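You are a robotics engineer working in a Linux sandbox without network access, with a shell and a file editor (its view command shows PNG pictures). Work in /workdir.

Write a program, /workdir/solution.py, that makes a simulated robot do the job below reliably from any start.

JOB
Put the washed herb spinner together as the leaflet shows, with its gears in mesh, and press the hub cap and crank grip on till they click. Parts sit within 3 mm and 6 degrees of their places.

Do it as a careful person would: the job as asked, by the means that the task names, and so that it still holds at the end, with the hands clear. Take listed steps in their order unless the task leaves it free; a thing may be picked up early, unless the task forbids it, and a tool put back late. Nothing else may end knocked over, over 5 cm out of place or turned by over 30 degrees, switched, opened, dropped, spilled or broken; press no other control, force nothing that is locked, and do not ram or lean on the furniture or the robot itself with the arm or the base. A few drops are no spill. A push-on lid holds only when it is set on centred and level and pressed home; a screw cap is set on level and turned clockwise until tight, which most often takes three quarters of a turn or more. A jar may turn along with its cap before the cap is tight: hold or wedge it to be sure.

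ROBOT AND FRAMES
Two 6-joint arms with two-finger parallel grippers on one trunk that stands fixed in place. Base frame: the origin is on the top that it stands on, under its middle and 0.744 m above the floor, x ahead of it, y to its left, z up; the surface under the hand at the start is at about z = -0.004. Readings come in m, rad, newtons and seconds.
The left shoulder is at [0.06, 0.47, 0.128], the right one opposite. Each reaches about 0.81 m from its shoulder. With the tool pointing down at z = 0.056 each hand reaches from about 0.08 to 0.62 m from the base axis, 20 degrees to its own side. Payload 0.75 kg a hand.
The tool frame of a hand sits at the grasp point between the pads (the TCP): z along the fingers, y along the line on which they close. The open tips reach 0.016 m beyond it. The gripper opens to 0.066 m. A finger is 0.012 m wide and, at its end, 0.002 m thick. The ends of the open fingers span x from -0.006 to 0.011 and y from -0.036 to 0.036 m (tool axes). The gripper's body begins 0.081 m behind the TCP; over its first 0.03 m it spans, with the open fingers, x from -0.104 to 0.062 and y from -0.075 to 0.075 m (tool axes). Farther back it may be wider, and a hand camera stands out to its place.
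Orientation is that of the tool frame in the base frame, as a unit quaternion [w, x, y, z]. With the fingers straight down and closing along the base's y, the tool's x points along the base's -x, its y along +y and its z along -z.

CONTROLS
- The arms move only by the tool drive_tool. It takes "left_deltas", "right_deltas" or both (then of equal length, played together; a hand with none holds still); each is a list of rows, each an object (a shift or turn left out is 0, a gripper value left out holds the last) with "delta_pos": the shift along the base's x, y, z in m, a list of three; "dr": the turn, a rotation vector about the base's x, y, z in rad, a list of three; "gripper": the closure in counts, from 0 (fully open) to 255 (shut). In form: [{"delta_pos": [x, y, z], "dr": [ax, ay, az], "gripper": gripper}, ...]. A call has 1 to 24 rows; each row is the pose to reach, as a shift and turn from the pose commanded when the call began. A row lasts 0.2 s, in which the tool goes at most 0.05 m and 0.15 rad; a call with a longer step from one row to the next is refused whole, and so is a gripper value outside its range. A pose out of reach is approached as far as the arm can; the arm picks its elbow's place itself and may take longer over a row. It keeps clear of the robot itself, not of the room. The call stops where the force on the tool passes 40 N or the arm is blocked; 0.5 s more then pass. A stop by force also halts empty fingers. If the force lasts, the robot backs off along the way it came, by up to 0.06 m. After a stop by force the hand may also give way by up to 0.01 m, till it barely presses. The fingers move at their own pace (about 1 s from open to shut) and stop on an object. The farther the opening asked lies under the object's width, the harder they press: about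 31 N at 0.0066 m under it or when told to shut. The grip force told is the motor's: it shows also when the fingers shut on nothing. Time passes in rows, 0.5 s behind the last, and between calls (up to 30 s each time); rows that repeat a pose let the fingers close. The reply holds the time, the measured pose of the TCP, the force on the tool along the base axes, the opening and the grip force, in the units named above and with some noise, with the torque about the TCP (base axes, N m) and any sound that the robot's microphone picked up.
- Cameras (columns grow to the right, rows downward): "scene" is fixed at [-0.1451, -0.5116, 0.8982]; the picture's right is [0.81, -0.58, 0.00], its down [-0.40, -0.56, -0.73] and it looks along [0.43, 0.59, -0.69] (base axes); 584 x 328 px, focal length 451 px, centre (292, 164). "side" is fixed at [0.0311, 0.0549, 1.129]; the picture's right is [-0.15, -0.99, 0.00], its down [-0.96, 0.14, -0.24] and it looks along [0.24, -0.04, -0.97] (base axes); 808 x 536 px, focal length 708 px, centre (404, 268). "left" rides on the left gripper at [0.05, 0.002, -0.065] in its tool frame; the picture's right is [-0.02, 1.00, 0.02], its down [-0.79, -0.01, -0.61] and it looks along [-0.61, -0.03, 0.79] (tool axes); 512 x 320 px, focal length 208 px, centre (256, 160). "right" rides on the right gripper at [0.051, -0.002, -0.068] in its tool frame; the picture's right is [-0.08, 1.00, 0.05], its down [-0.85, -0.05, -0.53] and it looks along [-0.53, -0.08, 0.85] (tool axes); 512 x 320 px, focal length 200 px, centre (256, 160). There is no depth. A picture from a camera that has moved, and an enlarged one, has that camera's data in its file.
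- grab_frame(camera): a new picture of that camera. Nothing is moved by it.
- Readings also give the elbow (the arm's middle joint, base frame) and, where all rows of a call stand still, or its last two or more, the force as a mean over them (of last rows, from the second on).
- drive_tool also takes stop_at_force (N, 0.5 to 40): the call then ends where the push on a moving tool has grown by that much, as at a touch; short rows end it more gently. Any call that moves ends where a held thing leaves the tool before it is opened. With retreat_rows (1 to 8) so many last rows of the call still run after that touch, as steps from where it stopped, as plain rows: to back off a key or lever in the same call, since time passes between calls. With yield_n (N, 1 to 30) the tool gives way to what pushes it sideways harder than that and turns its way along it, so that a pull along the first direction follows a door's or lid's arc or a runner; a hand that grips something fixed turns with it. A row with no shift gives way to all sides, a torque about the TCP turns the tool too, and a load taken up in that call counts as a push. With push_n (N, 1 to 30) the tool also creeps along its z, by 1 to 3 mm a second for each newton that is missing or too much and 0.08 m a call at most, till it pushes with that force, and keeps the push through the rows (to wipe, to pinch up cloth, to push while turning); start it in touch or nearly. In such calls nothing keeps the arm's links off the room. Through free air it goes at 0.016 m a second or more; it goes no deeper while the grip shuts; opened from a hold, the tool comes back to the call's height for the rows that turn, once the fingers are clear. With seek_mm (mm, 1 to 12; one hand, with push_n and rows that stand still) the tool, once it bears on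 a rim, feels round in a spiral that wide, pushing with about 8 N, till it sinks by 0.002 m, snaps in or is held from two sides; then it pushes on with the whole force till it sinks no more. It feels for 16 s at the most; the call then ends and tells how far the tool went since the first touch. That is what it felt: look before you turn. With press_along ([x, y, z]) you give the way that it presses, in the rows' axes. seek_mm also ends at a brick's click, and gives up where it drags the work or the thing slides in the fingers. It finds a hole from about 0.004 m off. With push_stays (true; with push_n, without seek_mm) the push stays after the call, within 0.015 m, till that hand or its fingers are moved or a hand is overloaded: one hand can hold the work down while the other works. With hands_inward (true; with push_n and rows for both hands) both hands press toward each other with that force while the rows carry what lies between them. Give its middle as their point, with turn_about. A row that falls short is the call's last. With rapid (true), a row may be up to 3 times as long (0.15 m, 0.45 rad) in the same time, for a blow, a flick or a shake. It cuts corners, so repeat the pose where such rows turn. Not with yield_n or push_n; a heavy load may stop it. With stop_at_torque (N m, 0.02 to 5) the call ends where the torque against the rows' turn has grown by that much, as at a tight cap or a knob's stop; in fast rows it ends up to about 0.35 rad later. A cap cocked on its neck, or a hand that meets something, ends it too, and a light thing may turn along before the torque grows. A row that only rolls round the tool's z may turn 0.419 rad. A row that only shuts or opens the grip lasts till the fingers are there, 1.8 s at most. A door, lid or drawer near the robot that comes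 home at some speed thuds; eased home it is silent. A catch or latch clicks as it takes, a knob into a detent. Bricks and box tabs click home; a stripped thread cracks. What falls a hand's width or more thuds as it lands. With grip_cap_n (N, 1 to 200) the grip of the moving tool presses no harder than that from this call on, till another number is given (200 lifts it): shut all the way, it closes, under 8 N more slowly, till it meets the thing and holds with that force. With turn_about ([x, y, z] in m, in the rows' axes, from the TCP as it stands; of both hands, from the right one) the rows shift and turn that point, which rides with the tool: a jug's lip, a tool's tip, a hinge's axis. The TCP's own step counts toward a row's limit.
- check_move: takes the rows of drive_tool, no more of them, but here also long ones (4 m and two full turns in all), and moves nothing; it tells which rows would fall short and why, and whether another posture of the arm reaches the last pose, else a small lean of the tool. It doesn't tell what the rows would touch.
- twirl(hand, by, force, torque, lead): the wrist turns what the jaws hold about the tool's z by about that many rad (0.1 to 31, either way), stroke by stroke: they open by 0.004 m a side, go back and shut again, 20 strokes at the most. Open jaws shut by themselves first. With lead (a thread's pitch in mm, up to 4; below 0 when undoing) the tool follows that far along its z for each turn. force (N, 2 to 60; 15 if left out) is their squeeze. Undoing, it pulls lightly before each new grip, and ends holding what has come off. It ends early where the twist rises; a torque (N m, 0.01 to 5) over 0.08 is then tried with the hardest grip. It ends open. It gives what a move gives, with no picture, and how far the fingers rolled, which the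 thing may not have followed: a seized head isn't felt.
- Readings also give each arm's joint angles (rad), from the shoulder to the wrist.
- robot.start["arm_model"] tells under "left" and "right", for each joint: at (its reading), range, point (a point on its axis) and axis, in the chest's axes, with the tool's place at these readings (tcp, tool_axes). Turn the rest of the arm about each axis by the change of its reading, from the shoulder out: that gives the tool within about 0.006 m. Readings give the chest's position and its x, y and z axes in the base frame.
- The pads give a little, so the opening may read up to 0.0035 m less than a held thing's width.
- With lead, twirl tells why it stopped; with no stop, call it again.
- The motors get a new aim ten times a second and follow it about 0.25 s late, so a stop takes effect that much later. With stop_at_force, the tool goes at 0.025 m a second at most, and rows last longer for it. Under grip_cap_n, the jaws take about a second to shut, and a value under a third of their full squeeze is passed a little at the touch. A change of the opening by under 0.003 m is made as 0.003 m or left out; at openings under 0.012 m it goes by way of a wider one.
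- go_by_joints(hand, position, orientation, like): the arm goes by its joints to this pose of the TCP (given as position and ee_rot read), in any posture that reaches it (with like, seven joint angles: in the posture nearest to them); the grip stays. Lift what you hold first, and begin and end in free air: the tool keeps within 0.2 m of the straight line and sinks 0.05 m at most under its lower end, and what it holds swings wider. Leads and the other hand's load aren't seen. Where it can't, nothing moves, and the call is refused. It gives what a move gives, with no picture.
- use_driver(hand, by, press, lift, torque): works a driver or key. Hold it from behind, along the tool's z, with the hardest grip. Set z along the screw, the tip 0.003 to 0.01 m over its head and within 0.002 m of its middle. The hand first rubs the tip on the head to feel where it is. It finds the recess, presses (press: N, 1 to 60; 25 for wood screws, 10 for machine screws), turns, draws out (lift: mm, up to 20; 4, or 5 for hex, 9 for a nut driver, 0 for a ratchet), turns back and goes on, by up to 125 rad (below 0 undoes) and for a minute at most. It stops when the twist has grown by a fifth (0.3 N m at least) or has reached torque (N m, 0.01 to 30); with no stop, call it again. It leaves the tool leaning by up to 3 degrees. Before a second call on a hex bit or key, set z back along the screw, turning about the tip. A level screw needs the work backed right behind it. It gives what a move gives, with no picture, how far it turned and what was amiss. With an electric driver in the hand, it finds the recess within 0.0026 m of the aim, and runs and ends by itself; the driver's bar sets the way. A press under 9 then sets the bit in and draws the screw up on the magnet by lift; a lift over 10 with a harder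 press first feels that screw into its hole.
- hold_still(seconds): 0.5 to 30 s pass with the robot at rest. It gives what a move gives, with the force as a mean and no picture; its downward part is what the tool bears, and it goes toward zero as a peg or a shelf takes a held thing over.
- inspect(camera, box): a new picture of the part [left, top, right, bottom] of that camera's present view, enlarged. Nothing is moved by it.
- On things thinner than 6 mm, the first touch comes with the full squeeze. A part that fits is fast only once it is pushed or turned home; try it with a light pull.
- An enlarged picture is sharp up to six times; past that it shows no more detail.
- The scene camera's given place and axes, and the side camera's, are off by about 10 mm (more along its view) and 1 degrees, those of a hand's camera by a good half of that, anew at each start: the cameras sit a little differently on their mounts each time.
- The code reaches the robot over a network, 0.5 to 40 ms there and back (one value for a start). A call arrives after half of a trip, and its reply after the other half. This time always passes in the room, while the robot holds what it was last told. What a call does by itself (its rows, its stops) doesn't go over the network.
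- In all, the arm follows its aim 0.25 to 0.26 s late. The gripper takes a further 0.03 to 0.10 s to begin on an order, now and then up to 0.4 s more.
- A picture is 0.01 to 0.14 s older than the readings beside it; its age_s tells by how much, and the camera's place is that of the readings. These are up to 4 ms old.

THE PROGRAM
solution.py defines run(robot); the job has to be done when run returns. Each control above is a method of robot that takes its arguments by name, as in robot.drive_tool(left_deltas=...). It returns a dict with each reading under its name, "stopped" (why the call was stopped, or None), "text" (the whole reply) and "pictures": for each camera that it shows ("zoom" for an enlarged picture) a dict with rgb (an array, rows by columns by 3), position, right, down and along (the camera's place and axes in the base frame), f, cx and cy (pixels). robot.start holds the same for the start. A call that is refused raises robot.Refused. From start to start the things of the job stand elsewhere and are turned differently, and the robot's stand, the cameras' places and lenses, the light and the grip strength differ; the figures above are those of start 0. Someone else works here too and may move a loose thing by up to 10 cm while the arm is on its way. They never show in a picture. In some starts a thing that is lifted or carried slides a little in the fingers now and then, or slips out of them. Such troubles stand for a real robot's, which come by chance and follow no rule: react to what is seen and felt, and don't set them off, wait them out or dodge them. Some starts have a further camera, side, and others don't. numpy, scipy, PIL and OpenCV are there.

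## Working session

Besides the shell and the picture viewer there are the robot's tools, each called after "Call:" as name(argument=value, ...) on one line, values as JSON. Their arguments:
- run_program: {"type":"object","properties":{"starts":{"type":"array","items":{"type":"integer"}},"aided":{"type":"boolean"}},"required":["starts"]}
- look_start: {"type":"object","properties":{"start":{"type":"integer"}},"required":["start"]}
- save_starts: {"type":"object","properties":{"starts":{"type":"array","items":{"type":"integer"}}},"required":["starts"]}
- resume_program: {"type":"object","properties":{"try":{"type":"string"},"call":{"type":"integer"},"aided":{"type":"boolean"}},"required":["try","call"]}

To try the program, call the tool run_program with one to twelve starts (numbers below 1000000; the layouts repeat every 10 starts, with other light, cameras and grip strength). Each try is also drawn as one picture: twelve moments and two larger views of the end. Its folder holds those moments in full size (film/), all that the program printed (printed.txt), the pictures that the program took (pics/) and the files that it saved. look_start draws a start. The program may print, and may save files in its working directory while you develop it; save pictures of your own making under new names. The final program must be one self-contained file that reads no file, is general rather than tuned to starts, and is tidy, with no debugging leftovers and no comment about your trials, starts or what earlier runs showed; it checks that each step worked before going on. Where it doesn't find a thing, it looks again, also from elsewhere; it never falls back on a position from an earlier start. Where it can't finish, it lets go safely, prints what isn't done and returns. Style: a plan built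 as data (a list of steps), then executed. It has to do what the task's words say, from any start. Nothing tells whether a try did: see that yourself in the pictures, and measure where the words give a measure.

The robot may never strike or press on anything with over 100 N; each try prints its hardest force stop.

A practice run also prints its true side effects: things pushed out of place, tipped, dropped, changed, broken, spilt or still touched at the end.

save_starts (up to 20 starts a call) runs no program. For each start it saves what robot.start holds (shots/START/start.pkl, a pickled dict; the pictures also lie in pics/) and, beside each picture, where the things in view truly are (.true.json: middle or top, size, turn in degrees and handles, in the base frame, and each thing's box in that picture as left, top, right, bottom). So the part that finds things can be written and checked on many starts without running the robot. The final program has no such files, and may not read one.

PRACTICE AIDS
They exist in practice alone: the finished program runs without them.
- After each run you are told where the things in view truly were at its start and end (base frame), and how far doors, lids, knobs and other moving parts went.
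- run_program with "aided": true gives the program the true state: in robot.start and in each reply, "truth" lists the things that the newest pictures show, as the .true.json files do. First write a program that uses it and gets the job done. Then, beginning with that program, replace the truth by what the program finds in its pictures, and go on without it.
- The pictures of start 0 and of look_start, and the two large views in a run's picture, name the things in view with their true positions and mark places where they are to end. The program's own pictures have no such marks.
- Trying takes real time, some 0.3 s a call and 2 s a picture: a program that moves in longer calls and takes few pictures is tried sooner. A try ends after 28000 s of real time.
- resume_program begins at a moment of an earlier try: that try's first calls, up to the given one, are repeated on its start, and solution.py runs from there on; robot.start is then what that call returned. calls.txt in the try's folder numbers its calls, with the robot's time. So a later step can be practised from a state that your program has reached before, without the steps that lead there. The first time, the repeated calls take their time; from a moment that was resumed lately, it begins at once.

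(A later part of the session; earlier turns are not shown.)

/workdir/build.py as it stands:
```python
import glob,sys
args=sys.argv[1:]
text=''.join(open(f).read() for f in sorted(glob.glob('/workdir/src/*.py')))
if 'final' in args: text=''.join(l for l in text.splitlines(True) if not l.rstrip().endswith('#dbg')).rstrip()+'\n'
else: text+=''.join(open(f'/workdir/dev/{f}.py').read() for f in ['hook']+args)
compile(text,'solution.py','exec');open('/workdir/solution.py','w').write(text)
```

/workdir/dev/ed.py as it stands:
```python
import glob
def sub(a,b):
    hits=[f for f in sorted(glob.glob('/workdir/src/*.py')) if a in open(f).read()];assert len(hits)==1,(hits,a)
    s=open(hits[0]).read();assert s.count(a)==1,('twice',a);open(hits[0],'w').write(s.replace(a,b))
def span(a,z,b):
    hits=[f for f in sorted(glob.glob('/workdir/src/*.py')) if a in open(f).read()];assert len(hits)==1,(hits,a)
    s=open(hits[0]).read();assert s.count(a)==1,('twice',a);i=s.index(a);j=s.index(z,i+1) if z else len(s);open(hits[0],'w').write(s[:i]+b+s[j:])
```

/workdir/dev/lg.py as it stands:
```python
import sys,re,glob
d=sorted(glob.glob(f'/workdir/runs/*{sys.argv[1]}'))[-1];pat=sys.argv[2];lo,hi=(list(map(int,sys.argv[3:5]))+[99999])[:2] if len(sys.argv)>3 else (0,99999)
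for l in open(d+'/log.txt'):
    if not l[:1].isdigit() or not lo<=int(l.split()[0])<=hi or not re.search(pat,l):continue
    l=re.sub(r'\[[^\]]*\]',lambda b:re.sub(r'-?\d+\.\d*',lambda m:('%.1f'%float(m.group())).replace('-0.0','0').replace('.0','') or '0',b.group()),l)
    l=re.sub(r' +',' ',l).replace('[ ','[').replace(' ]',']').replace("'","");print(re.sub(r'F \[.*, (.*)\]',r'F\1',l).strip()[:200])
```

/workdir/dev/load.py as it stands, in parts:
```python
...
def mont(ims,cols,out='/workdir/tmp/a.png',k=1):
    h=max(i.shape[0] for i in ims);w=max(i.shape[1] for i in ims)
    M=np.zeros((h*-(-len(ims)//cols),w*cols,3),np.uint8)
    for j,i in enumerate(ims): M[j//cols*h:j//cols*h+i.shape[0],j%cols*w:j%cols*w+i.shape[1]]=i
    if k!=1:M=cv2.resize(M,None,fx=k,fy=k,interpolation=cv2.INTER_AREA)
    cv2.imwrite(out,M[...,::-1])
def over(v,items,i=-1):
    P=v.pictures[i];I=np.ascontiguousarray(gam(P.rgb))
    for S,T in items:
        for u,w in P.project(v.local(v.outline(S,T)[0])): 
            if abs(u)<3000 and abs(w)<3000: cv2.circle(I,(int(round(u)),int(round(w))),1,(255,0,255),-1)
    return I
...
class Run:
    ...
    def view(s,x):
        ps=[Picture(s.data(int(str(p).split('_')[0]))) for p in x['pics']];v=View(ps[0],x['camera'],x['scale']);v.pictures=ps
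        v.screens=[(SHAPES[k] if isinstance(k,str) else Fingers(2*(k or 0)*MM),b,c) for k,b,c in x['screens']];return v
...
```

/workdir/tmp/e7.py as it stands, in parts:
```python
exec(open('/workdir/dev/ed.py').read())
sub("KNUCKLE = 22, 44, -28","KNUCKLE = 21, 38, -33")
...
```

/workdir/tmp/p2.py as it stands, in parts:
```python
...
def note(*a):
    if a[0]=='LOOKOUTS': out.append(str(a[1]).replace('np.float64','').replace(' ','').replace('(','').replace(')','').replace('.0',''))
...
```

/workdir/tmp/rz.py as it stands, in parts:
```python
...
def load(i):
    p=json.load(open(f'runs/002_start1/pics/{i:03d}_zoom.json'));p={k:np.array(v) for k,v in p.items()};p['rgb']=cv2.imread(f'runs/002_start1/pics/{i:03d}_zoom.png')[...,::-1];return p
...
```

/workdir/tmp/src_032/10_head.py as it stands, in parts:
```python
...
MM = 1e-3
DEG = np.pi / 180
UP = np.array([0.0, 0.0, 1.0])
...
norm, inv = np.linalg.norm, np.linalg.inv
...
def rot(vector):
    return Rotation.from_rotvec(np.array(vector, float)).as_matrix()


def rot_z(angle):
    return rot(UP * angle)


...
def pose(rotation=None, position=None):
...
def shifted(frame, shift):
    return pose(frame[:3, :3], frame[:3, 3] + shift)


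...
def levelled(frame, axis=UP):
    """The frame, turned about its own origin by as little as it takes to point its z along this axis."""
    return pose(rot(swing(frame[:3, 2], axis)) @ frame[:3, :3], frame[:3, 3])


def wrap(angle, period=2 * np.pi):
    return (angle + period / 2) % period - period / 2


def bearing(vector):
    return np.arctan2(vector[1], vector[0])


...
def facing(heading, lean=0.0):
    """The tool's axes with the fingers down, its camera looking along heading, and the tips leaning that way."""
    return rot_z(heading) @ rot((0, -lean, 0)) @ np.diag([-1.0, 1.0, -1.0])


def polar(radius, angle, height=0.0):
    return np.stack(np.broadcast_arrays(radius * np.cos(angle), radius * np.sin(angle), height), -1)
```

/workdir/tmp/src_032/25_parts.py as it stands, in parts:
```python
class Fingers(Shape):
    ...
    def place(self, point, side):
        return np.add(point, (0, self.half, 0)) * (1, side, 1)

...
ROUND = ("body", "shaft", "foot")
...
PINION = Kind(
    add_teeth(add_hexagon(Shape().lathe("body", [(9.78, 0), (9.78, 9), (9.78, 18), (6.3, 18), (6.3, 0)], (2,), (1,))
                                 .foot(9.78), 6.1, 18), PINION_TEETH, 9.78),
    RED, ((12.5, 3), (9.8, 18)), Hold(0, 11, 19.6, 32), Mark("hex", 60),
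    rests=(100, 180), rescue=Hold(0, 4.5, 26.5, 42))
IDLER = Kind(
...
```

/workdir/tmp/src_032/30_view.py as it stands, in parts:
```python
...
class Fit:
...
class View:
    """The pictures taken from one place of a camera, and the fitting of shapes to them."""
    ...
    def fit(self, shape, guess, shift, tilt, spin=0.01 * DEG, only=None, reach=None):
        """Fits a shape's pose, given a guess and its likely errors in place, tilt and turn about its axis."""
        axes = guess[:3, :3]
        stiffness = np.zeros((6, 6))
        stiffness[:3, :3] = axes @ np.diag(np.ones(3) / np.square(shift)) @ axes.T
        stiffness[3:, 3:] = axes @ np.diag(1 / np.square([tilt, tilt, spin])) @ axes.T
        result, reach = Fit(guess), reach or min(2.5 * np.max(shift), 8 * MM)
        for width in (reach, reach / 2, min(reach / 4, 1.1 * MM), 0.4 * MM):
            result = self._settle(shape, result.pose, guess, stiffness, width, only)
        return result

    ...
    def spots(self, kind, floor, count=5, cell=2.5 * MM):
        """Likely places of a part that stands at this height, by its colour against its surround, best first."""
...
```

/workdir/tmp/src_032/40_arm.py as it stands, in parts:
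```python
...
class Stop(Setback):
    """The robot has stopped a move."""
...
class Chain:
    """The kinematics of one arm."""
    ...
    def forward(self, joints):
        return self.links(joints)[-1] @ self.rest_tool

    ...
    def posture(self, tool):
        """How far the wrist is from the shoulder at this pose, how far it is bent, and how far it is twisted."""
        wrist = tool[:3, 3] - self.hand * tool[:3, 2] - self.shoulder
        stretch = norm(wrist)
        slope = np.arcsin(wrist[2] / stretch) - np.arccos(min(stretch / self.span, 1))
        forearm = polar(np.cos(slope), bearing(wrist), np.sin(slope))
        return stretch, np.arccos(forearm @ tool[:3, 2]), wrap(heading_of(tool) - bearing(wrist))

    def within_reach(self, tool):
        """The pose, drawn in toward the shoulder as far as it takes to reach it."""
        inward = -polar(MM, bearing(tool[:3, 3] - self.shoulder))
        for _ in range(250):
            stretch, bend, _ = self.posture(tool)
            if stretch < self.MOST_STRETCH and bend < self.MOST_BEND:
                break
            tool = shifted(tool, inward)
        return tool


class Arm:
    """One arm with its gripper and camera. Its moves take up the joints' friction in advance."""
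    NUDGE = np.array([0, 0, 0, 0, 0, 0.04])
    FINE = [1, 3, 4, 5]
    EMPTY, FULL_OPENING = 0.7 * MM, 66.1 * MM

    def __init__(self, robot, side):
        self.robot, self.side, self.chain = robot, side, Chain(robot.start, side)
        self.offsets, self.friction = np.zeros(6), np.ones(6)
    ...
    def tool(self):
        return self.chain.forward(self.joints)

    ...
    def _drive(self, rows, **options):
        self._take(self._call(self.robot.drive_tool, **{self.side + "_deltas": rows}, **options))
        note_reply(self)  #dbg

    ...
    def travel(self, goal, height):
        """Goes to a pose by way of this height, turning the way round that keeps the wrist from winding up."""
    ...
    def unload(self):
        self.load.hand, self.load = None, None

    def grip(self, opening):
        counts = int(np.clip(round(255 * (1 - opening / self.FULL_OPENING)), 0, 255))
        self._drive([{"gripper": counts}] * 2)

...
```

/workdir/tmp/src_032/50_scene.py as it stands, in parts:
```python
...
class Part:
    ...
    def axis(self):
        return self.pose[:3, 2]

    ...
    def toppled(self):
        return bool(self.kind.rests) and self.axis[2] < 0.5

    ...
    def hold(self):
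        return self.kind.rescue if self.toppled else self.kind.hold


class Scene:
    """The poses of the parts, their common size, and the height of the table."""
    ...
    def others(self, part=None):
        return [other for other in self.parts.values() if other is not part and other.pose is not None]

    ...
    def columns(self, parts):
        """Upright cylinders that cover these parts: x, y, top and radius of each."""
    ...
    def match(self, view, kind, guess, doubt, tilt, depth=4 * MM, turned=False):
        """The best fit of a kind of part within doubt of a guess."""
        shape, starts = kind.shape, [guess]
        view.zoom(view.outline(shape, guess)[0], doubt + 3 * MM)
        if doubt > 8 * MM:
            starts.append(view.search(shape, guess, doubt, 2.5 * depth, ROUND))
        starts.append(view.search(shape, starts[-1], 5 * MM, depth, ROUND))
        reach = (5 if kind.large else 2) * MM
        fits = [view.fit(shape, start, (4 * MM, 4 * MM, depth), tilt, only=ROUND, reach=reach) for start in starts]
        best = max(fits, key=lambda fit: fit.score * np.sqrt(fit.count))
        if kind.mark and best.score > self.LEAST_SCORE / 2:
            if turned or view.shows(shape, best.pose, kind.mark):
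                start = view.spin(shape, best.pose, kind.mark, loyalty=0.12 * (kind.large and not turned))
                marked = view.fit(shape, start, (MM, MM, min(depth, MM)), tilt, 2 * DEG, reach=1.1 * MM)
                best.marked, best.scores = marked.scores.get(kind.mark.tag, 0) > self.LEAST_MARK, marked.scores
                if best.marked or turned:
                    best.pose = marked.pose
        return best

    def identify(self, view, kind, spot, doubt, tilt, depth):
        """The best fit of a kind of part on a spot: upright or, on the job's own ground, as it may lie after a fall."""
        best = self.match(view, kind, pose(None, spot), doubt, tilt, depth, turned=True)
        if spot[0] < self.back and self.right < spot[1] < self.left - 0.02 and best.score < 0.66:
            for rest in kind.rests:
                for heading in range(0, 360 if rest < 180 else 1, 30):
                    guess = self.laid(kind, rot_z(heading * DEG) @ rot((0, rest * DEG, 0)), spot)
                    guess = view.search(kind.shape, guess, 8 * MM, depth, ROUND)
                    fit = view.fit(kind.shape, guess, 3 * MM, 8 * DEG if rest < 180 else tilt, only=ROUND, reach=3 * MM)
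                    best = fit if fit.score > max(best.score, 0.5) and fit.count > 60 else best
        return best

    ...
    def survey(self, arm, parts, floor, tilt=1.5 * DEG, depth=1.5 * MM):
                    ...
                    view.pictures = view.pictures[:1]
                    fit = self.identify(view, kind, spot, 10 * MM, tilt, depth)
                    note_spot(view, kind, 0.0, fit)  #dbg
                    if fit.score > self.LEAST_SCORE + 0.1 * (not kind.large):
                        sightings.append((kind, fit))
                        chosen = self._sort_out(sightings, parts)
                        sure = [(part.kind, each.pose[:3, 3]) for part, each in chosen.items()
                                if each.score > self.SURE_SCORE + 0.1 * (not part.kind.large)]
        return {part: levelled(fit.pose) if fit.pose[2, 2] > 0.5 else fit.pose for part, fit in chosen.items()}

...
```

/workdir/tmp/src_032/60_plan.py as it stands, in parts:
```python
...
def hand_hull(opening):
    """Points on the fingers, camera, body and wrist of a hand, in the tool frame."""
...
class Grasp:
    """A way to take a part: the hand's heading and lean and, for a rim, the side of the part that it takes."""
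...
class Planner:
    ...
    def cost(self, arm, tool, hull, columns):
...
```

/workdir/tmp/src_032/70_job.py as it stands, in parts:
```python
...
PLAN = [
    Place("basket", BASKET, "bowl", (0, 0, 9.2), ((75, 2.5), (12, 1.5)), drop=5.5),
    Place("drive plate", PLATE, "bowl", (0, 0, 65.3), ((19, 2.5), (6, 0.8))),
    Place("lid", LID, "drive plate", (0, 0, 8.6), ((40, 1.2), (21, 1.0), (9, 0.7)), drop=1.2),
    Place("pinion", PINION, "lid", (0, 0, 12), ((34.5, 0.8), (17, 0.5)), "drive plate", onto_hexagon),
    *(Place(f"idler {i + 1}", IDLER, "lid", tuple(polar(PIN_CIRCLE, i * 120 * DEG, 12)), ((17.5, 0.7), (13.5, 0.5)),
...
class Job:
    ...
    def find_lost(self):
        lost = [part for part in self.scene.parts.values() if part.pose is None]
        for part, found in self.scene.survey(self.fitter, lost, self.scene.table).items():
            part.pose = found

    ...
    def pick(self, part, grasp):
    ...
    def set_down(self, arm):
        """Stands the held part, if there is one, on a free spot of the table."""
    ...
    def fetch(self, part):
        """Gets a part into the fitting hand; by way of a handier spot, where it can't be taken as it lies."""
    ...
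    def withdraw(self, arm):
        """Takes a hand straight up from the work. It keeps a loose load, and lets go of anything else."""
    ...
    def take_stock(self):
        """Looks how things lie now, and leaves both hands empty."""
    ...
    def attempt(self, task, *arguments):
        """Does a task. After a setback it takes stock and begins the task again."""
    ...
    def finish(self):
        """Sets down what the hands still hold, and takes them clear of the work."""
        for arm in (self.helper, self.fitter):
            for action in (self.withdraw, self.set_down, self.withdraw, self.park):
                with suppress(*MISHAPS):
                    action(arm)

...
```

```bash
cd /workdir && cat > tmp/e.py <<'EOF'
exec(open('/workdir/dev/ed.py').read())
span('''        """Fits a shape's pose, given a guess and its likely errors''','        result, reach = Fit(guess)','''        """Fits a shape's pose, given a guess and its likely errors in place, tilt and turn about the vertical."""
        stiffness = np.diag(np.r_[np.ones(3) * shift, tilt, tilt, spin] ** -2.0)
''')
sub('''(4 * MM, 4 * MM, depth), tilt, only=ROUND, reach=reach) for start in starts]''','''(4 * MM, 4 * MM, depth), tilt, spin, ROUND, reach) for start in starts]''')
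sub('''        reach = (5 if kind.large else 2) * MM
''','''        reach, spin = (5 if kind.large else 2) * MM, (0.01 if upright(guess) else 8) * DEG
''')
sub('''        if kind.mark and best.score > self.LEAST_SCORE / 2:''','''        if kind.mark and upright(guess) and best.score > self.LEAST_SCORE / 2:''')
sub('''3 * MM, 8 * DEG if rest < 180 else tilt, only=ROUND, reach=3 * MM)''','''3 * MM, 2 * DEG, 10 * DEG, ROUND, 3 * MM)''')
sub('''rests=(100, 180)''','''rests=(108, 180)''')
sub('''bool(self.kind.rests) and self.axis[2] < 0.5''','''bool(self.kind.rests) and not upright(self.pose)''')
sub('''levelled(fit.pose) if fit.pose[2, 2] > 0.5 else''','''levelled(fit.pose) if upright(fit.pose) else''')
sub('''def wrap(angle''','''def upright(frame):
    return frame[2, 2] > 0.9


def wrap(angle''')
EOF
python tmp/e.py && cat > tmp/t2.py <<'EOF'
exec(open('/workdir/dev/load.py').read())
r=Run('031_start71');sc=Scene({'pinion':PINION});sc.back,sc.right,sc.left=1,-1,1;ims=[]
View.zoom=lambda *a:None
for x in r.views:
    if x['items'][0][0]!='pinion' or x['n']<345 or x['n']>650: continue
    T=x['items'][0][1]
    if norm(T[:2,3]-(0.065,0.283))>0.03 or (x['tag']=='see' and len(x['pics'])>2):continue
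    v=r.view(x);sc.scale=v.scale/MM
    if x['tag']=='spot':
        sp=min(v.spots(PINION,-0.006),key=lambda p:norm(p-T[:3,3]));f=sc.identify(v,PINION,sp,10*MM,1.5*DEG,1.5*MM);last=f.pose
    else:
        f=sc.match(v,PINION,last,10*MM,2*DEG);last=f.pose
    print(x['n'],x['tag'],round(f.score,2),f.count,f.pose[:3,3]/MM,round(np.arccos(f.pose[2,2])/DEG),round(bearing(f.pose[:3,2])/DEG))
    ims.append(over(v,[(PINION.shape,f.pose)])[:,96:416])
mont(ims[:21],7,k=0.55)
EOF
python tmp/t2.py
```

```text
365 spot 0.22 74 [ 77.83 277.66  -4.97] 3 -142
388 see 0.32 74 [ 75.61 275.69  -4.21] 3 -157
392 see 0.23 56 [ 75.59 276.01 -10.22] 3 -162
408 spot 0.55 74 [ 66.36 282.77   8.37] 108 -38
436 spot 0.19 74 [ 73.79 279.39  -5.46] 1 -7
460 see 0.26 74 [ 76.94 273.29  -9.04] 3 56
464 see 0.23 74 [ 75.34 273.31 -10.22] 6 66
481 spot 0.55 74 [ 65.68 283.09   8.94] 108 -38
510 spot 0.21 74 [ 79.28 277.42  -2.9 ] 3 -164
514 see 0.31 74 [ 75.7  275.31  -4.01] 4 -176
518 see 0.33 74 [ 76.61 276.33  -5.49] 3 -158
534 spot 0.55 74 [ 66.77 283.24   8.94] 108 -38
562 spot 0.2 74 [ 79.12 277.61  -1.44] 1 -150
584 see 0.28 74 [ 76.31 277.13 -10.28] 0 -67
600 spot 0.55 74 [ 65.82 283.48   8.5 ] 108 -38
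629 spot 0.21 74 [ 77.28 277.65  -5.56] 2 -130
634 see 0.25 74 [ 77.22 274.65  -8.73] 2 -144
638 see 0.2 74 [ 78.27 274.73  -7.42] 2 -175
642 see 0.2 74 [ 80.19 273.89  -7.35] 3 -164
646 see 0.2 74 [ 79.6  274.07  -7.8 ] 2 141
650 see 0.22 74 [ 77.78 273.07  -8.66] 4 47
```

View /workdir/tmp/a.png

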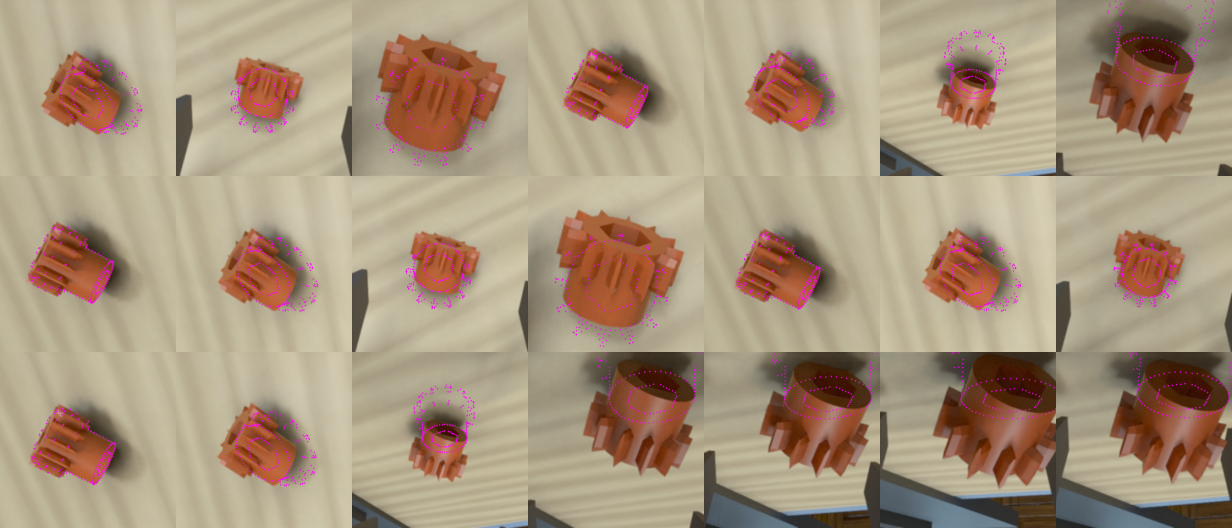

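```bash
cd /workdir && cat > tmp/t2.py <<'EOF'
exec(open('/workdir/dev/load.py').read())
r=Run('031_start71');sc=Scene({'pinion':PINION});sc.back,sc.right,sc.left=1,-1,1;ims=[]
View.zoom=lambda *a:None
T0=pose(rot_z(-38*DEG)@rot((0,108*DEG,0)),np.array([66.3,283,8.7])*MM)
for x in r.views:
    if x['items'][0][0]!='pinion' or x['n'] not in (365,388,392,408,460,464,584,634,638,642,646,650): continue
    v=r.view(x);sc.scale=v.scale/MM
    f=sc.match(v,PINION,T0,10*MM,2*DEG)
    print(x['n'],x['tag'],round(f.score,2),f.count,{k:round(s,2) for k,s in f.scores.items()},f.pose[:3,3]/MM,round(np.arccos(f.pose[2,2])/DEG),round(bearing(f.pose[:3,2])/DEG))
    ims.append(over(v,[(PINION.shape,f.pose)])[:,96:416])
mont(ims[:21],6,k=0.6)
EOF
python tmp/t2.py
```

```text
365 spot 0.43 102 {'body': 0.56, 'foot': 0.33} [ 66.22 282.81   7.1 ] 116 -45
388 see 0.38 102 {'body': 0.48, 'foot': 0.3} [ 67.13 283.93   5.85] 111 -45
392 see 0.29 101 {'body': 0.38, 'foot': 0.22} [ 67.04 283.8    8.55] 110 -46
408 spot 0.55 74 {'body': 0.55} [ 66.63 282.85   8.7 ] 108 -38
460 see 0.35 74 {'body': 0.35} [ 66.06 283.34  10.2 ] 109 -42
464 see 0.32 74 {'body': 0.32} [ 65.95 283.3    9.94] 108 -40
584 see 0.31 102 {'body': 0.42, 'foot': 0.22} [ 67.39 284.27   7.35] 110 -45
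634 see 0.37 74 {'body': 0.37} [ 66.23 283.33  10.52] 110 -42
638 see 0.29 74 {'body': 0.29} [ 66.14 282.83   9.83] 108 -39
642 see 0.38 74 {'body': 0.38} [ 66.25 283.68  11.49] 113 -43
646 see 0.35 74 {'body': 0.35} [ 65.35 283.25   9.99] 110 -39
650 see 0.36 74 {'body': 0.36} [ 66.18 282.83  10.63] 110 -40
```

View /workdir/tmp/a.png

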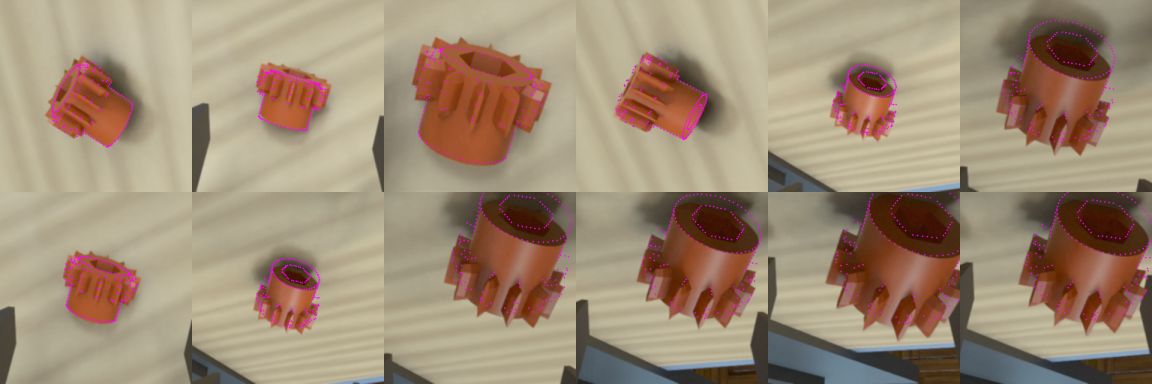

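```bash
cd /workdir && for t in 116 120 124; do sed -i "s/^T0=.*/T0=pose(rot_z(-45*DEG)@rot((0,$t*DEG,0)),np.array([66.3,283,9.7])*MM)/" tmp/t2.py; python tmp/t2.py | awk '{printf "%s/%s ", $3, $(NF-1)} END {print ""}'; done; python tmp/t2.py | head -3
```

```text
0.64/119 0.59/119 0.61/119 0.52/116 0.69/119 0.67/119 0.55/119 0.68/119 0.67/119 0.68/119 0.68/119 0.67/119 
0.64/119 0.59/119 0.61/119 0.6/119 0.69/119 0.67/119 0.55/119 0.69/119 0.67/119 0.68/119 0.68/119 0.61/119 
0.64/119 0.59/119 0.61/119 0.6/119 0.69/120 0.67/119 0.55/120 0.69/119 0.67/119 0.68/119 0.68/119 0.67/119 
365 spot 0.64 102 {'body': 0.76, 'foot': 0.53} [ 67.79 283.41  10.93] 119 -46
388 see 0.59 102 {'body': 0.68, 'foot': 0.52} [ 67.66 283.94  11.34] 119 -46
392 see 0.61 101 {'body': 0.69, 'foot': 0.54} [ 67.54 283.46  11.6 ] 119 -46
```

```bash
cd /workdir && sed -i 's/rests=(108, 180)/rests=(119, 180)/' src/25_parts.py && cat > dev/drop.py <<'EOF'
def topple(job,part,k):
    arm,scene,pl=job.fitter,job.scene,job.planner
    if norm((part.place-arm.chain.shoulder)[:2])>0.5 or part.place[1]>0.4:
        job.fetch(part);job.set_down(arm);job.withdraw(arm)
    hull,cols=hand_hull(part.hold.opening*MM),scene.columns(scene.others(part));best=[]
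    for h in pl.HEADINGS:
        for l in (40*DEG,-40*DEG):
            g=Grasp(arm,h,l,1);t=g.tool(part,scene.unit);g.cost=pl.cost(arm,t,hull,cols)
            for h2 in pl.HEADINGS[::2]:
                t2=pose(facing(h2,-l*1.2),t[:3,3]+UP*(0.025+0.03*k));best.append((g.cost+pl.cost(arm,t2,hull,cols)+(l<0),g,t2))
    c,g,t2=min(best,key=lambda b:b[0])
    job.pick(part,g);job.travel(arm,t2,part)
    arm._drive([{'gripper':0,'delta_pos':[0,0.0,0]}]*6)
    arm.unload();part.pose=None
    job.withdraw(arm);job.find_lost()
def prelude(job):
    scene=job.scene
    for name in ['pinion','idler 1','hub cap','crank grip']:
        part=scene.parts[name]
        try:
            for i in range(2):
                topple(job,part,i)
                note('DROPPED',name,None if part.pose is None else np.arccos(part.axis[2])/DEG)
                if part.pose is None or part.toppled: break
        except Setback as s: note('PRELUDE',s);job.take_stock()
        job.ATTEMPTS=3
        try: job.attempt(job.stand_up,part);note('STOOD',name)
        except Setback as s:
            note('NOT STOOD',name,s);job.take_stock()
            if part.pose is None: del scene.parts[name]
def _jr(self):
    for task in (self.clear_hands, self.find_bowl, self.find_parts, self.calibrate_helper): self.attempt(task)
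    for step in PLAN[:2]: self.attempt(self.place,step)
    try: prelude(self)
    except Setback as s: note('PRELUDE',s)
    self.finish()
Job.run=_jr
EOF
python build.py drop
```

```text
(no output)
```

Call:
run_program(starts=[97,100], aided=true)

```text
start 97: the program ran to its end; ended at 281 s after 366 calls; force stops 0; side effects: none; picture: runs/033_start97/film.png
truly, at the start (base frame, m): spinner bowl middle [0.382, 0.192, 0.036], turned -80.0 degrees; spinner basket middle [0.239, 0.383, 0.026], turned -87.0 degrees; drive plate middle [0.495, 0.407, 0.022], turned -88.0 degrees; spinner lid middle [0.472, 0.044, 0.008], turned -88.0 degrees; pinion gear middle [0.248, 0.141, 0.003], turned -71.0 degrees; idler gear middle [0.294, 0.513, 0.003], turned -101.0 degrees; idler gear middle [0.342, -0.112, 0.003], turned -91.0 degrees; idler gear middle [0.184, 0.207, 0.003], turned -105.0 degrees; crank wheel middle [0.312, 0.018, 0.016], turned -105.0 degrees; hub cap middle [0.182, -0.022, 0.001], turned 118.0 degrees; crank grip middle [0.204, 0.277, 0.008], turned 57.0 degrees; resin cartridge middle [0.335, -0.353, 0.04], turned -115.0 degrees; filter base middle [0.443, -0.534, 0.017], turned -115.0 degrees; sediment cartridge middle [0.448, -0.334, 0.04], turned -108.0 degrees; filter housing middle [0.416, -0.257, 0.055], turned 113.0 degrees; seal ring middle [0.231, -0.489, 0.009], turned -83.0 degrees
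truly, at the end (base frame, m): 
solution.py:1823: RuntimeWarning: invalid value encountered in arccos
  note('DROPPED',name,None if part.pose is None else np.arccos(part.axis[2])/DEG)

start 100: the program ran to its end; ended at 701 s after 763 calls; force stops 0; side effects: none; picture: runs/033_start100/film.png
truly, at the start (base frame, m): spinner bowl middle [0.38, 0.183, 0.036], turned -63.0 degrees; spinner basket middle [0.268, 0.36, 0.026], turned -121.0 degrees; drive plate middle [0.453, 0.37, 0.023], turned -97.0 degrees; spinner lid middle [0.459, -0.045, 0.009], turned -102.0 degrees; pinion gear middle [0.518, 0.448, 0.005], turned -72.0 degrees; idler gear middle [0.269, -0.138, 0.005], turned -94.0 degrees; idler gear middle [0.26, 0.169, 0.005], turned -111.0 degrees; idler gear middle [0.256, 0.121, 0.005], turned -63.0 degrees; crank wheel middle [0.322, -0.016, 0.017], turned -99.0 degrees; hub cap middle [0.225, 0.013, 0.003], turned 87.0 degrees; crank grip middle [0.173, 0.218, 0.009], turned 78.0 degrees; sediment cartridge middle [0.452, -0.395, 0.042], turned -106.0 degrees; resin cartridge middle [0.34, -0.371, 0.042], turned -116.0 degrees; filter base middle [0.369, -0.571, 0.019], turned -107.0 degrees; filter housing middle [0.486, -0.293, 0.056], turned 103.0 degrees; orange lolly stick middle [0.365, 0.612, 0.044], turned -92.0 degrees
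truly, at the end (base frame, m): spinner bowl middle [0.379, 0.181, 0.036], turned -63.0 degrees; spinner basket middle [0.379, 0.181, 0.035], turned -118.0 degrees; drive plate middle [0.38, 0.18, 0.086], turned -129.0 degrees; spinner lid middle [0.459, -0.045, 0.009], turned -102.0 degrees; pinion gear middle [0.475, 0.374, 0.005], turned 39.0 degrees; idler gear middle [0.269, -0.138, 0.005], turned -94.0 degrees; idler gear middle [0.26, 0.169, 0.005], turned -111.0 degrees; idler gear middle [0.16, 0.05, 0.004], turned 116.0 degrees; crank wheel middle [0.322, -0.016, 0.017], turned -99.0 degrees; hub cap middle [0.265, 0.059, 0.003], turned -134.0 degrees; crank grip middle [0.184, 0.218, 0.009], turned -58.0 degrees; resin cartridge middle [0.34, -0.371, 0.042], turned -116.0 degrees; carbon cartridge middle [0.209, -0.366, 0.042], turned -140.0 degrees; purple lolly stick middle [0.29, 0.614, 0.044], turned -92.0 degrees; seal ring middle [0.226, -0.458, 0.012], turned -92.0 degrees; orange lolly stick middle [0.365, 0.612, 0.044], turned -92.0 degrees
```

```bash
cd /workdir && for d in runs/033_*; do echo == $d; python dev/lg.py $(basename $d) 'DROPPED|STOOD|SETBACK|PICK|SET DOWN|PRELUDE' | cut -c1-130 | tail -n +3; done
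```

```text
== runs/033_start100
212 SETBACK the left arm stopped (stopped in row 6 (left hand): the held thing left the tool; the commanded pose is now the measur
230 PICK drive plate left -15.0 0.0 1 0.0 [453.9 369.6 -1]
291 PICK pinion left 0.0 0.0 1 2.07 [518.8 448.3 0]
313 SET DOWN pinion [442.8 359.5 24.1] -15.0
330 PICK pinion left -165.0 -40.0 1 2.24 [440.7 359.3 -2.4]
348 PRELUDE the fingers missed the pinion
359 STOOD pinion
359 PICK idler 1 left 0.0 40.0 1 0.36 [258.5 121.5 -2]
388 DROPPED idler 1 138.09
388 PICK idler 1 left 297.16 15.0 1 17.19 [244.4 109.7 15.7]
407 SET DOWN idler 1 [180.2 87.2 22.3] -90.0
431 PICK idler 1 right 47.97 40.0 1 13.91 [194.2 137.9 16.6]
451 SET DOWN idler 1 [163.1 47.3 19.1] -75.0
475 STOOD idler 1
475 PICK hub cap left -90.0 40.0 1 0.12 [226.2 12.4 0.1]
531 DROPPED hub cap 179.75
532 PICK hub cap right 90.0 40.0 1 19.62 [216.7 31.1 13.8]
560 SET DOWN hub cap [249.3 60.1 18.5] -180.0
579 PICK hub cap left 0.3 0.0 1 12.81 [254.6 66.1 8.7]
598 SET DOWN hub cap [255.2 65 19.2] -45.0
615 STOOD hub cap
615 PICK crank grip left -90.0 40.0 1 0.2 [176.7 218 -2.2]
650 DROPPED crank grip 179.55
650 PICK crank grip left -90.0 -40.0 1 19.63 [181.1 227.3 24.4]
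669 SET DOWN crank grip [194.8 205.4 22.1] -45.0
687 PICK crank grip left -42.48 0.0 1 12.6 [187 202.1 7.3]
695 SETBACK the crank grip is not where it should be
710 PICK crank grip left -114.49 -40.0 1 7.11 [138.7 290.9 7.2]
732 SET DOWN crank grip [180.1 226.6 22.2] -90.0
749 STOOD crank grip
== runs/033_start97
196 PICK drive plate left -15.0 0.0 1 0.03 [496.3 406.3 -1.8]
266 PICK pinion left -90.0 40.0 1 0.19 [247.3 142.1 -4.8]
296 DROPPED pinion 0.0
296 PICK pinion left -30.0 40.0 1 0.18 [281.1 100.1 -3.5]
328 DROPPED pinion nan
328 STOOD pinion
328 PICK idler 1 left -45.0 40.0 1 0.15 [184.6 209.1 -4.7]
352 PRELUDE the left arm stopped (out of reach)
355 PRELUDE the robot refused a call (row 1 steps farther than a row can; nothing moved)
```

```bash
cd /workdir && python dev/lg.py 033_start97 '.' 348 366 | cut -c1-250; python - <<'EOF'
exec(open('/workdir/dev/load.py').read())
r=Run('033_start97')
for a in r.arm:
    if 345<a['n']<360 and a['side']=='left': print(a['n'],a['aim'],a['q'])
s=pickle.load(open('/workdir/shots/0/start.pkl','rb'));print(np.array(s['arm_model']['left']['range']));c=Chain(s,'left');print(c.hand,c.span)
EOF
```

```text
348 move left [0 0 -18.1 0 0 0] miss [-2.7 1.9 0.3 0 1 -0.7] W [1.1 1 0.8 0.3 0.4 0.9]
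350 move left [-3 2.1 -0.5 0 1.3 -0.9] miss [-1.1 0.1 0.2 -0.1 0.6 -0.5] W [1.1 1 0.8 0.3 0.4 0.9]
352 TEXT None left hand out of reach, approached as far as the arm can: row 15 (row 15: the arm would meet the robots body; short by 0.006 m and 0.0 rad)
352 PRELUDE the left arm stopped (out of reach)
353 move right [-4.2 0.1 -6.6 -0.2 -0.3 -0.1] miss [-2.9 0 -4.9 0 -0.4 0] W [0.9 1 1 0.8 1 1]
355 PRELUDE the robot refused a call (row 1 steps farther than a row can; nothing moved)
356 move right [-2.9 0 -4.9 0 -0.4 -0.1] miss [-2.8 0 -5.2 0 -0.3 0] W [0.9 1 1 0.8 1 1]
359 move right [-2.8 0 -5.2 0 -0.3 0] miss [-2.9 0 -5.2 0 -0.2 0] W [0.9 1 1 0.8 1 1]
362 move right [12.7 -0.1 21.9 0.2 1.3 0.2] miss [0.2 -0.6 -1.7 -0.1 0.1 0.1] W [0.9 1 1 0.8 1 1]
348 [1.08 0.47 1.75 0.1  1.76 0.1 ] [1.09 0.49 1.75 0.09 1.75 0.1 ]
349 [1.08 0.47 1.75 0.1  1.76 0.1 ] [1.09 0.49 1.75 0.09 1.75 0.1 ]
350 [1.1  0.46 1.76 0.1  1.76 0.08] [1.09 0.49 1.75 0.1  1.76 0.08]
351 [1.1  0.46 1.76 0.1  1.76 0.08] [1.09 0.49 1.75 0.1  1.76 0.08]
352 [ 1.04 -0.58  2.41  0.06  2.16  0.04] [ 1.05 -0.54  2.4   0.07  2.13  0.05]
[[-3.05  3.05]
 [-1.82  1.22]
 [ 0.    0.  ]
 [ 0.03  3.11]
 [-3.05  3.05]
 [-1.83  2.2 ]
 [-3.05  3.05]]
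0.19972886621617816 0.605958789540824
```

```bash
cd /workdir && cat > tmp/e.py <<'EOF'
exec(open('/workdir/dev/ed.py').read())
span('''        """The pose, drawn in toward the shoulder as far''','class Arm:','''        """The pose, righted from an inward lean and drawn in toward the shoulder as far as it takes to reach it."""
        inward = -polar(1, bearing(tool[:3, 3] - self.shoulder))
        for _ in range(250):
            stretch, bend, _ = self.posture(tool)
            if stretch < self.MOST_STRETCH and bend < self.MOST_BEND:
                break
            if tool[:3, 2] @ inward > 0.15:
                tool = pose(rot(np.cross(UP, inward) * 0.5 * DEG) @ tool[:3, :3], tool[:3, 3])
            else:
                tool = shifted(tool, inward * MM)
        return tool


''')
EOF
python tmp/e.py; grep -h "held thing left" runs/0[123]*/log.txt | grep TEXT | sed 's/(left hand).*//' | tr '\n' ';'; grep -n "^114 \|^113 \|^111 " runs/020_start51/calls.txt | cut -c1-300
python - <<'EOF'
exec(open('/workdir/dev/load.py').read())
s=pickle.load(open('/workdir/shots/0/start.pkl','rb'));c=Chain(s,'left')
for n,k in [('018_start40',238),('018_start48',86),('018_start48',682),('020_start51',114),('023_start62',204),('023_start62',917),('024_start72',179),('024_start73',215),('027_start86',203),('027_start88',122),('033_start100',212)]:
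    try:
        r=Run(n);A=[a for a in r.arm if k-8<a['n']<=k and a['side']=='left'];print(n,[(a['n']-k,(c.forward(a['q'])[:3,3]/MM).round().tolist(),round(a['w']/MM,1)) for a in A[-3:]])
    except Exception as e: print(n,e)
EOF
```

```text
238    TEXT stopped in row 6 ;86    TEXT stopped in row 6 ;682    TEXT stopped in row 6 ;381    TEXT stopped in row 9 ;114    TEXT stopped in row 11 ;376    TEXT stopped in row 8 ;204    TEXT stopped in row 5 ;917    TEXT stopped in row 18 ;890    TEXT stopped in row 20 ;179    TEXT stopped in row 6 ;215    TEXT stopped in row 6 ;203    TEXT stopped in row 6 ;122    TEXT stopped in row 6 ;212    TEXT stopped in row 6 ;111:111 81.7 s drive_tool
113:113 81.7 s inspect
114:114 84.9 s drive_tool
018_start40 [(-6, [490.0, -6.0, 28.0], 21.6), (-3, [490.0, -6.0, 28.0], 2.7), (0, [492.0, -8.0, 65.0], 0.0)]
018_start48 [(-6, [317.0, 395.0, 67.0], 26.0), (-3, [318.0, 397.0, 67.0], 2.5), (0, [319.0, 396.0, 102.0], 0.0)]
018_start48 [(-6, [250.0, -104.0, 47.0], 28.3), (-3, [250.0, -104.0, 47.0], 9.0), (0, [250.0, -104.0, 84.0], 0.0)]
020_start51 [(-6, [505.0, 387.0, 63.0], 2.0), (-3, [505.0, 386.0, 99.0], 2.0), (0, [452.0, 260.0, 201.0], 0.0)]
023_start62 [(-6, [319.0, 379.0, 55.0], 7.0), (-3, [317.0, 379.0, 89.0], 7.0), (0, [317.0, 377.0, 153.0], 0.0)]
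023_start62 [(-6, [296.0, -105.0, 24.0], 19.6), (-3, [297.0, -107.0, 59.0], 19.6), (0, [178.0, 33.0, 51.0], 0.0)]
024_start72 [(-6, [318.0, 378.0, 56.0], 29.7), (-3, [318.0, 379.0, 56.0], 6.8), (0, [318.0, 379.0, 90.0], 0.0)]
024_start73 [(-6, [435.0, 82.0, 29.0], 21.4), (-3, [436.0, 83.0, 29.0], 2.5), (0, [436.0, 83.0, 63.0], 0.0)]
027_start86 [(-6, [287.0, 410.0, 50.0], 30.0), (-3, [287.0, 410.0, 50.0], 6.7), (0, [285.0, 412.0, 84.0], 0.0)]
027_start88 [(-6, [252.0, 283.0, 66.0], 26.0), (-3, [252.0, 283.0, 66.0], 1.8), (0, [253.0, 282.0, 101.0], 0.0)]
033_start100 [(-6, [456.0, 369.0, 53.0], 30.2), (-3, [456.0, 369.0, 53.0], 6.6), (0, [454.0, 369.0, 88.0], 0.0)]
```

```bash
cd /workdir && cat > dev/slip.py <<'EOF'
RNG={};SLIPPED=set();_tv=Job.travel;_sd=Arm._send
def _tw(self,arm,tool,part=None):
    rng=RNG.setdefault(0,np.random.default_rng(int(abs(arm.robot.start['left_position'][0])*1e4)))
    if part is not None and part not in SLIPPED:
        SLIPPED.add(part)
        if rng.random()<0.55: arm.cut=int(rng.integers(3,14))
    try:_tv(self,arm,tool,part)
    finally: arm.cut=None
def _se(self,aims):
    cut=getattr(self,'cut',None)
    if not cut or len(aims)<4: return _sd(self,aims)
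    self.cut=None;cut=min(cut,len(aims)-1);d=self._drive
    def drive(rows):
        rows[min(cut,len(rows))-1]['gripper']=0;d(rows)
    self._drive=drive
    try:_sd(self,aims[:cut+3])
    finally: del self._drive
    self.grip(0);note('NOTE slip',self.load.name,cut)
    raise Stop('the held thing left the tool')
Job.travel=_tw;Arm._send=_se
EOF
python build.py slip
```

```text
(no output)
```

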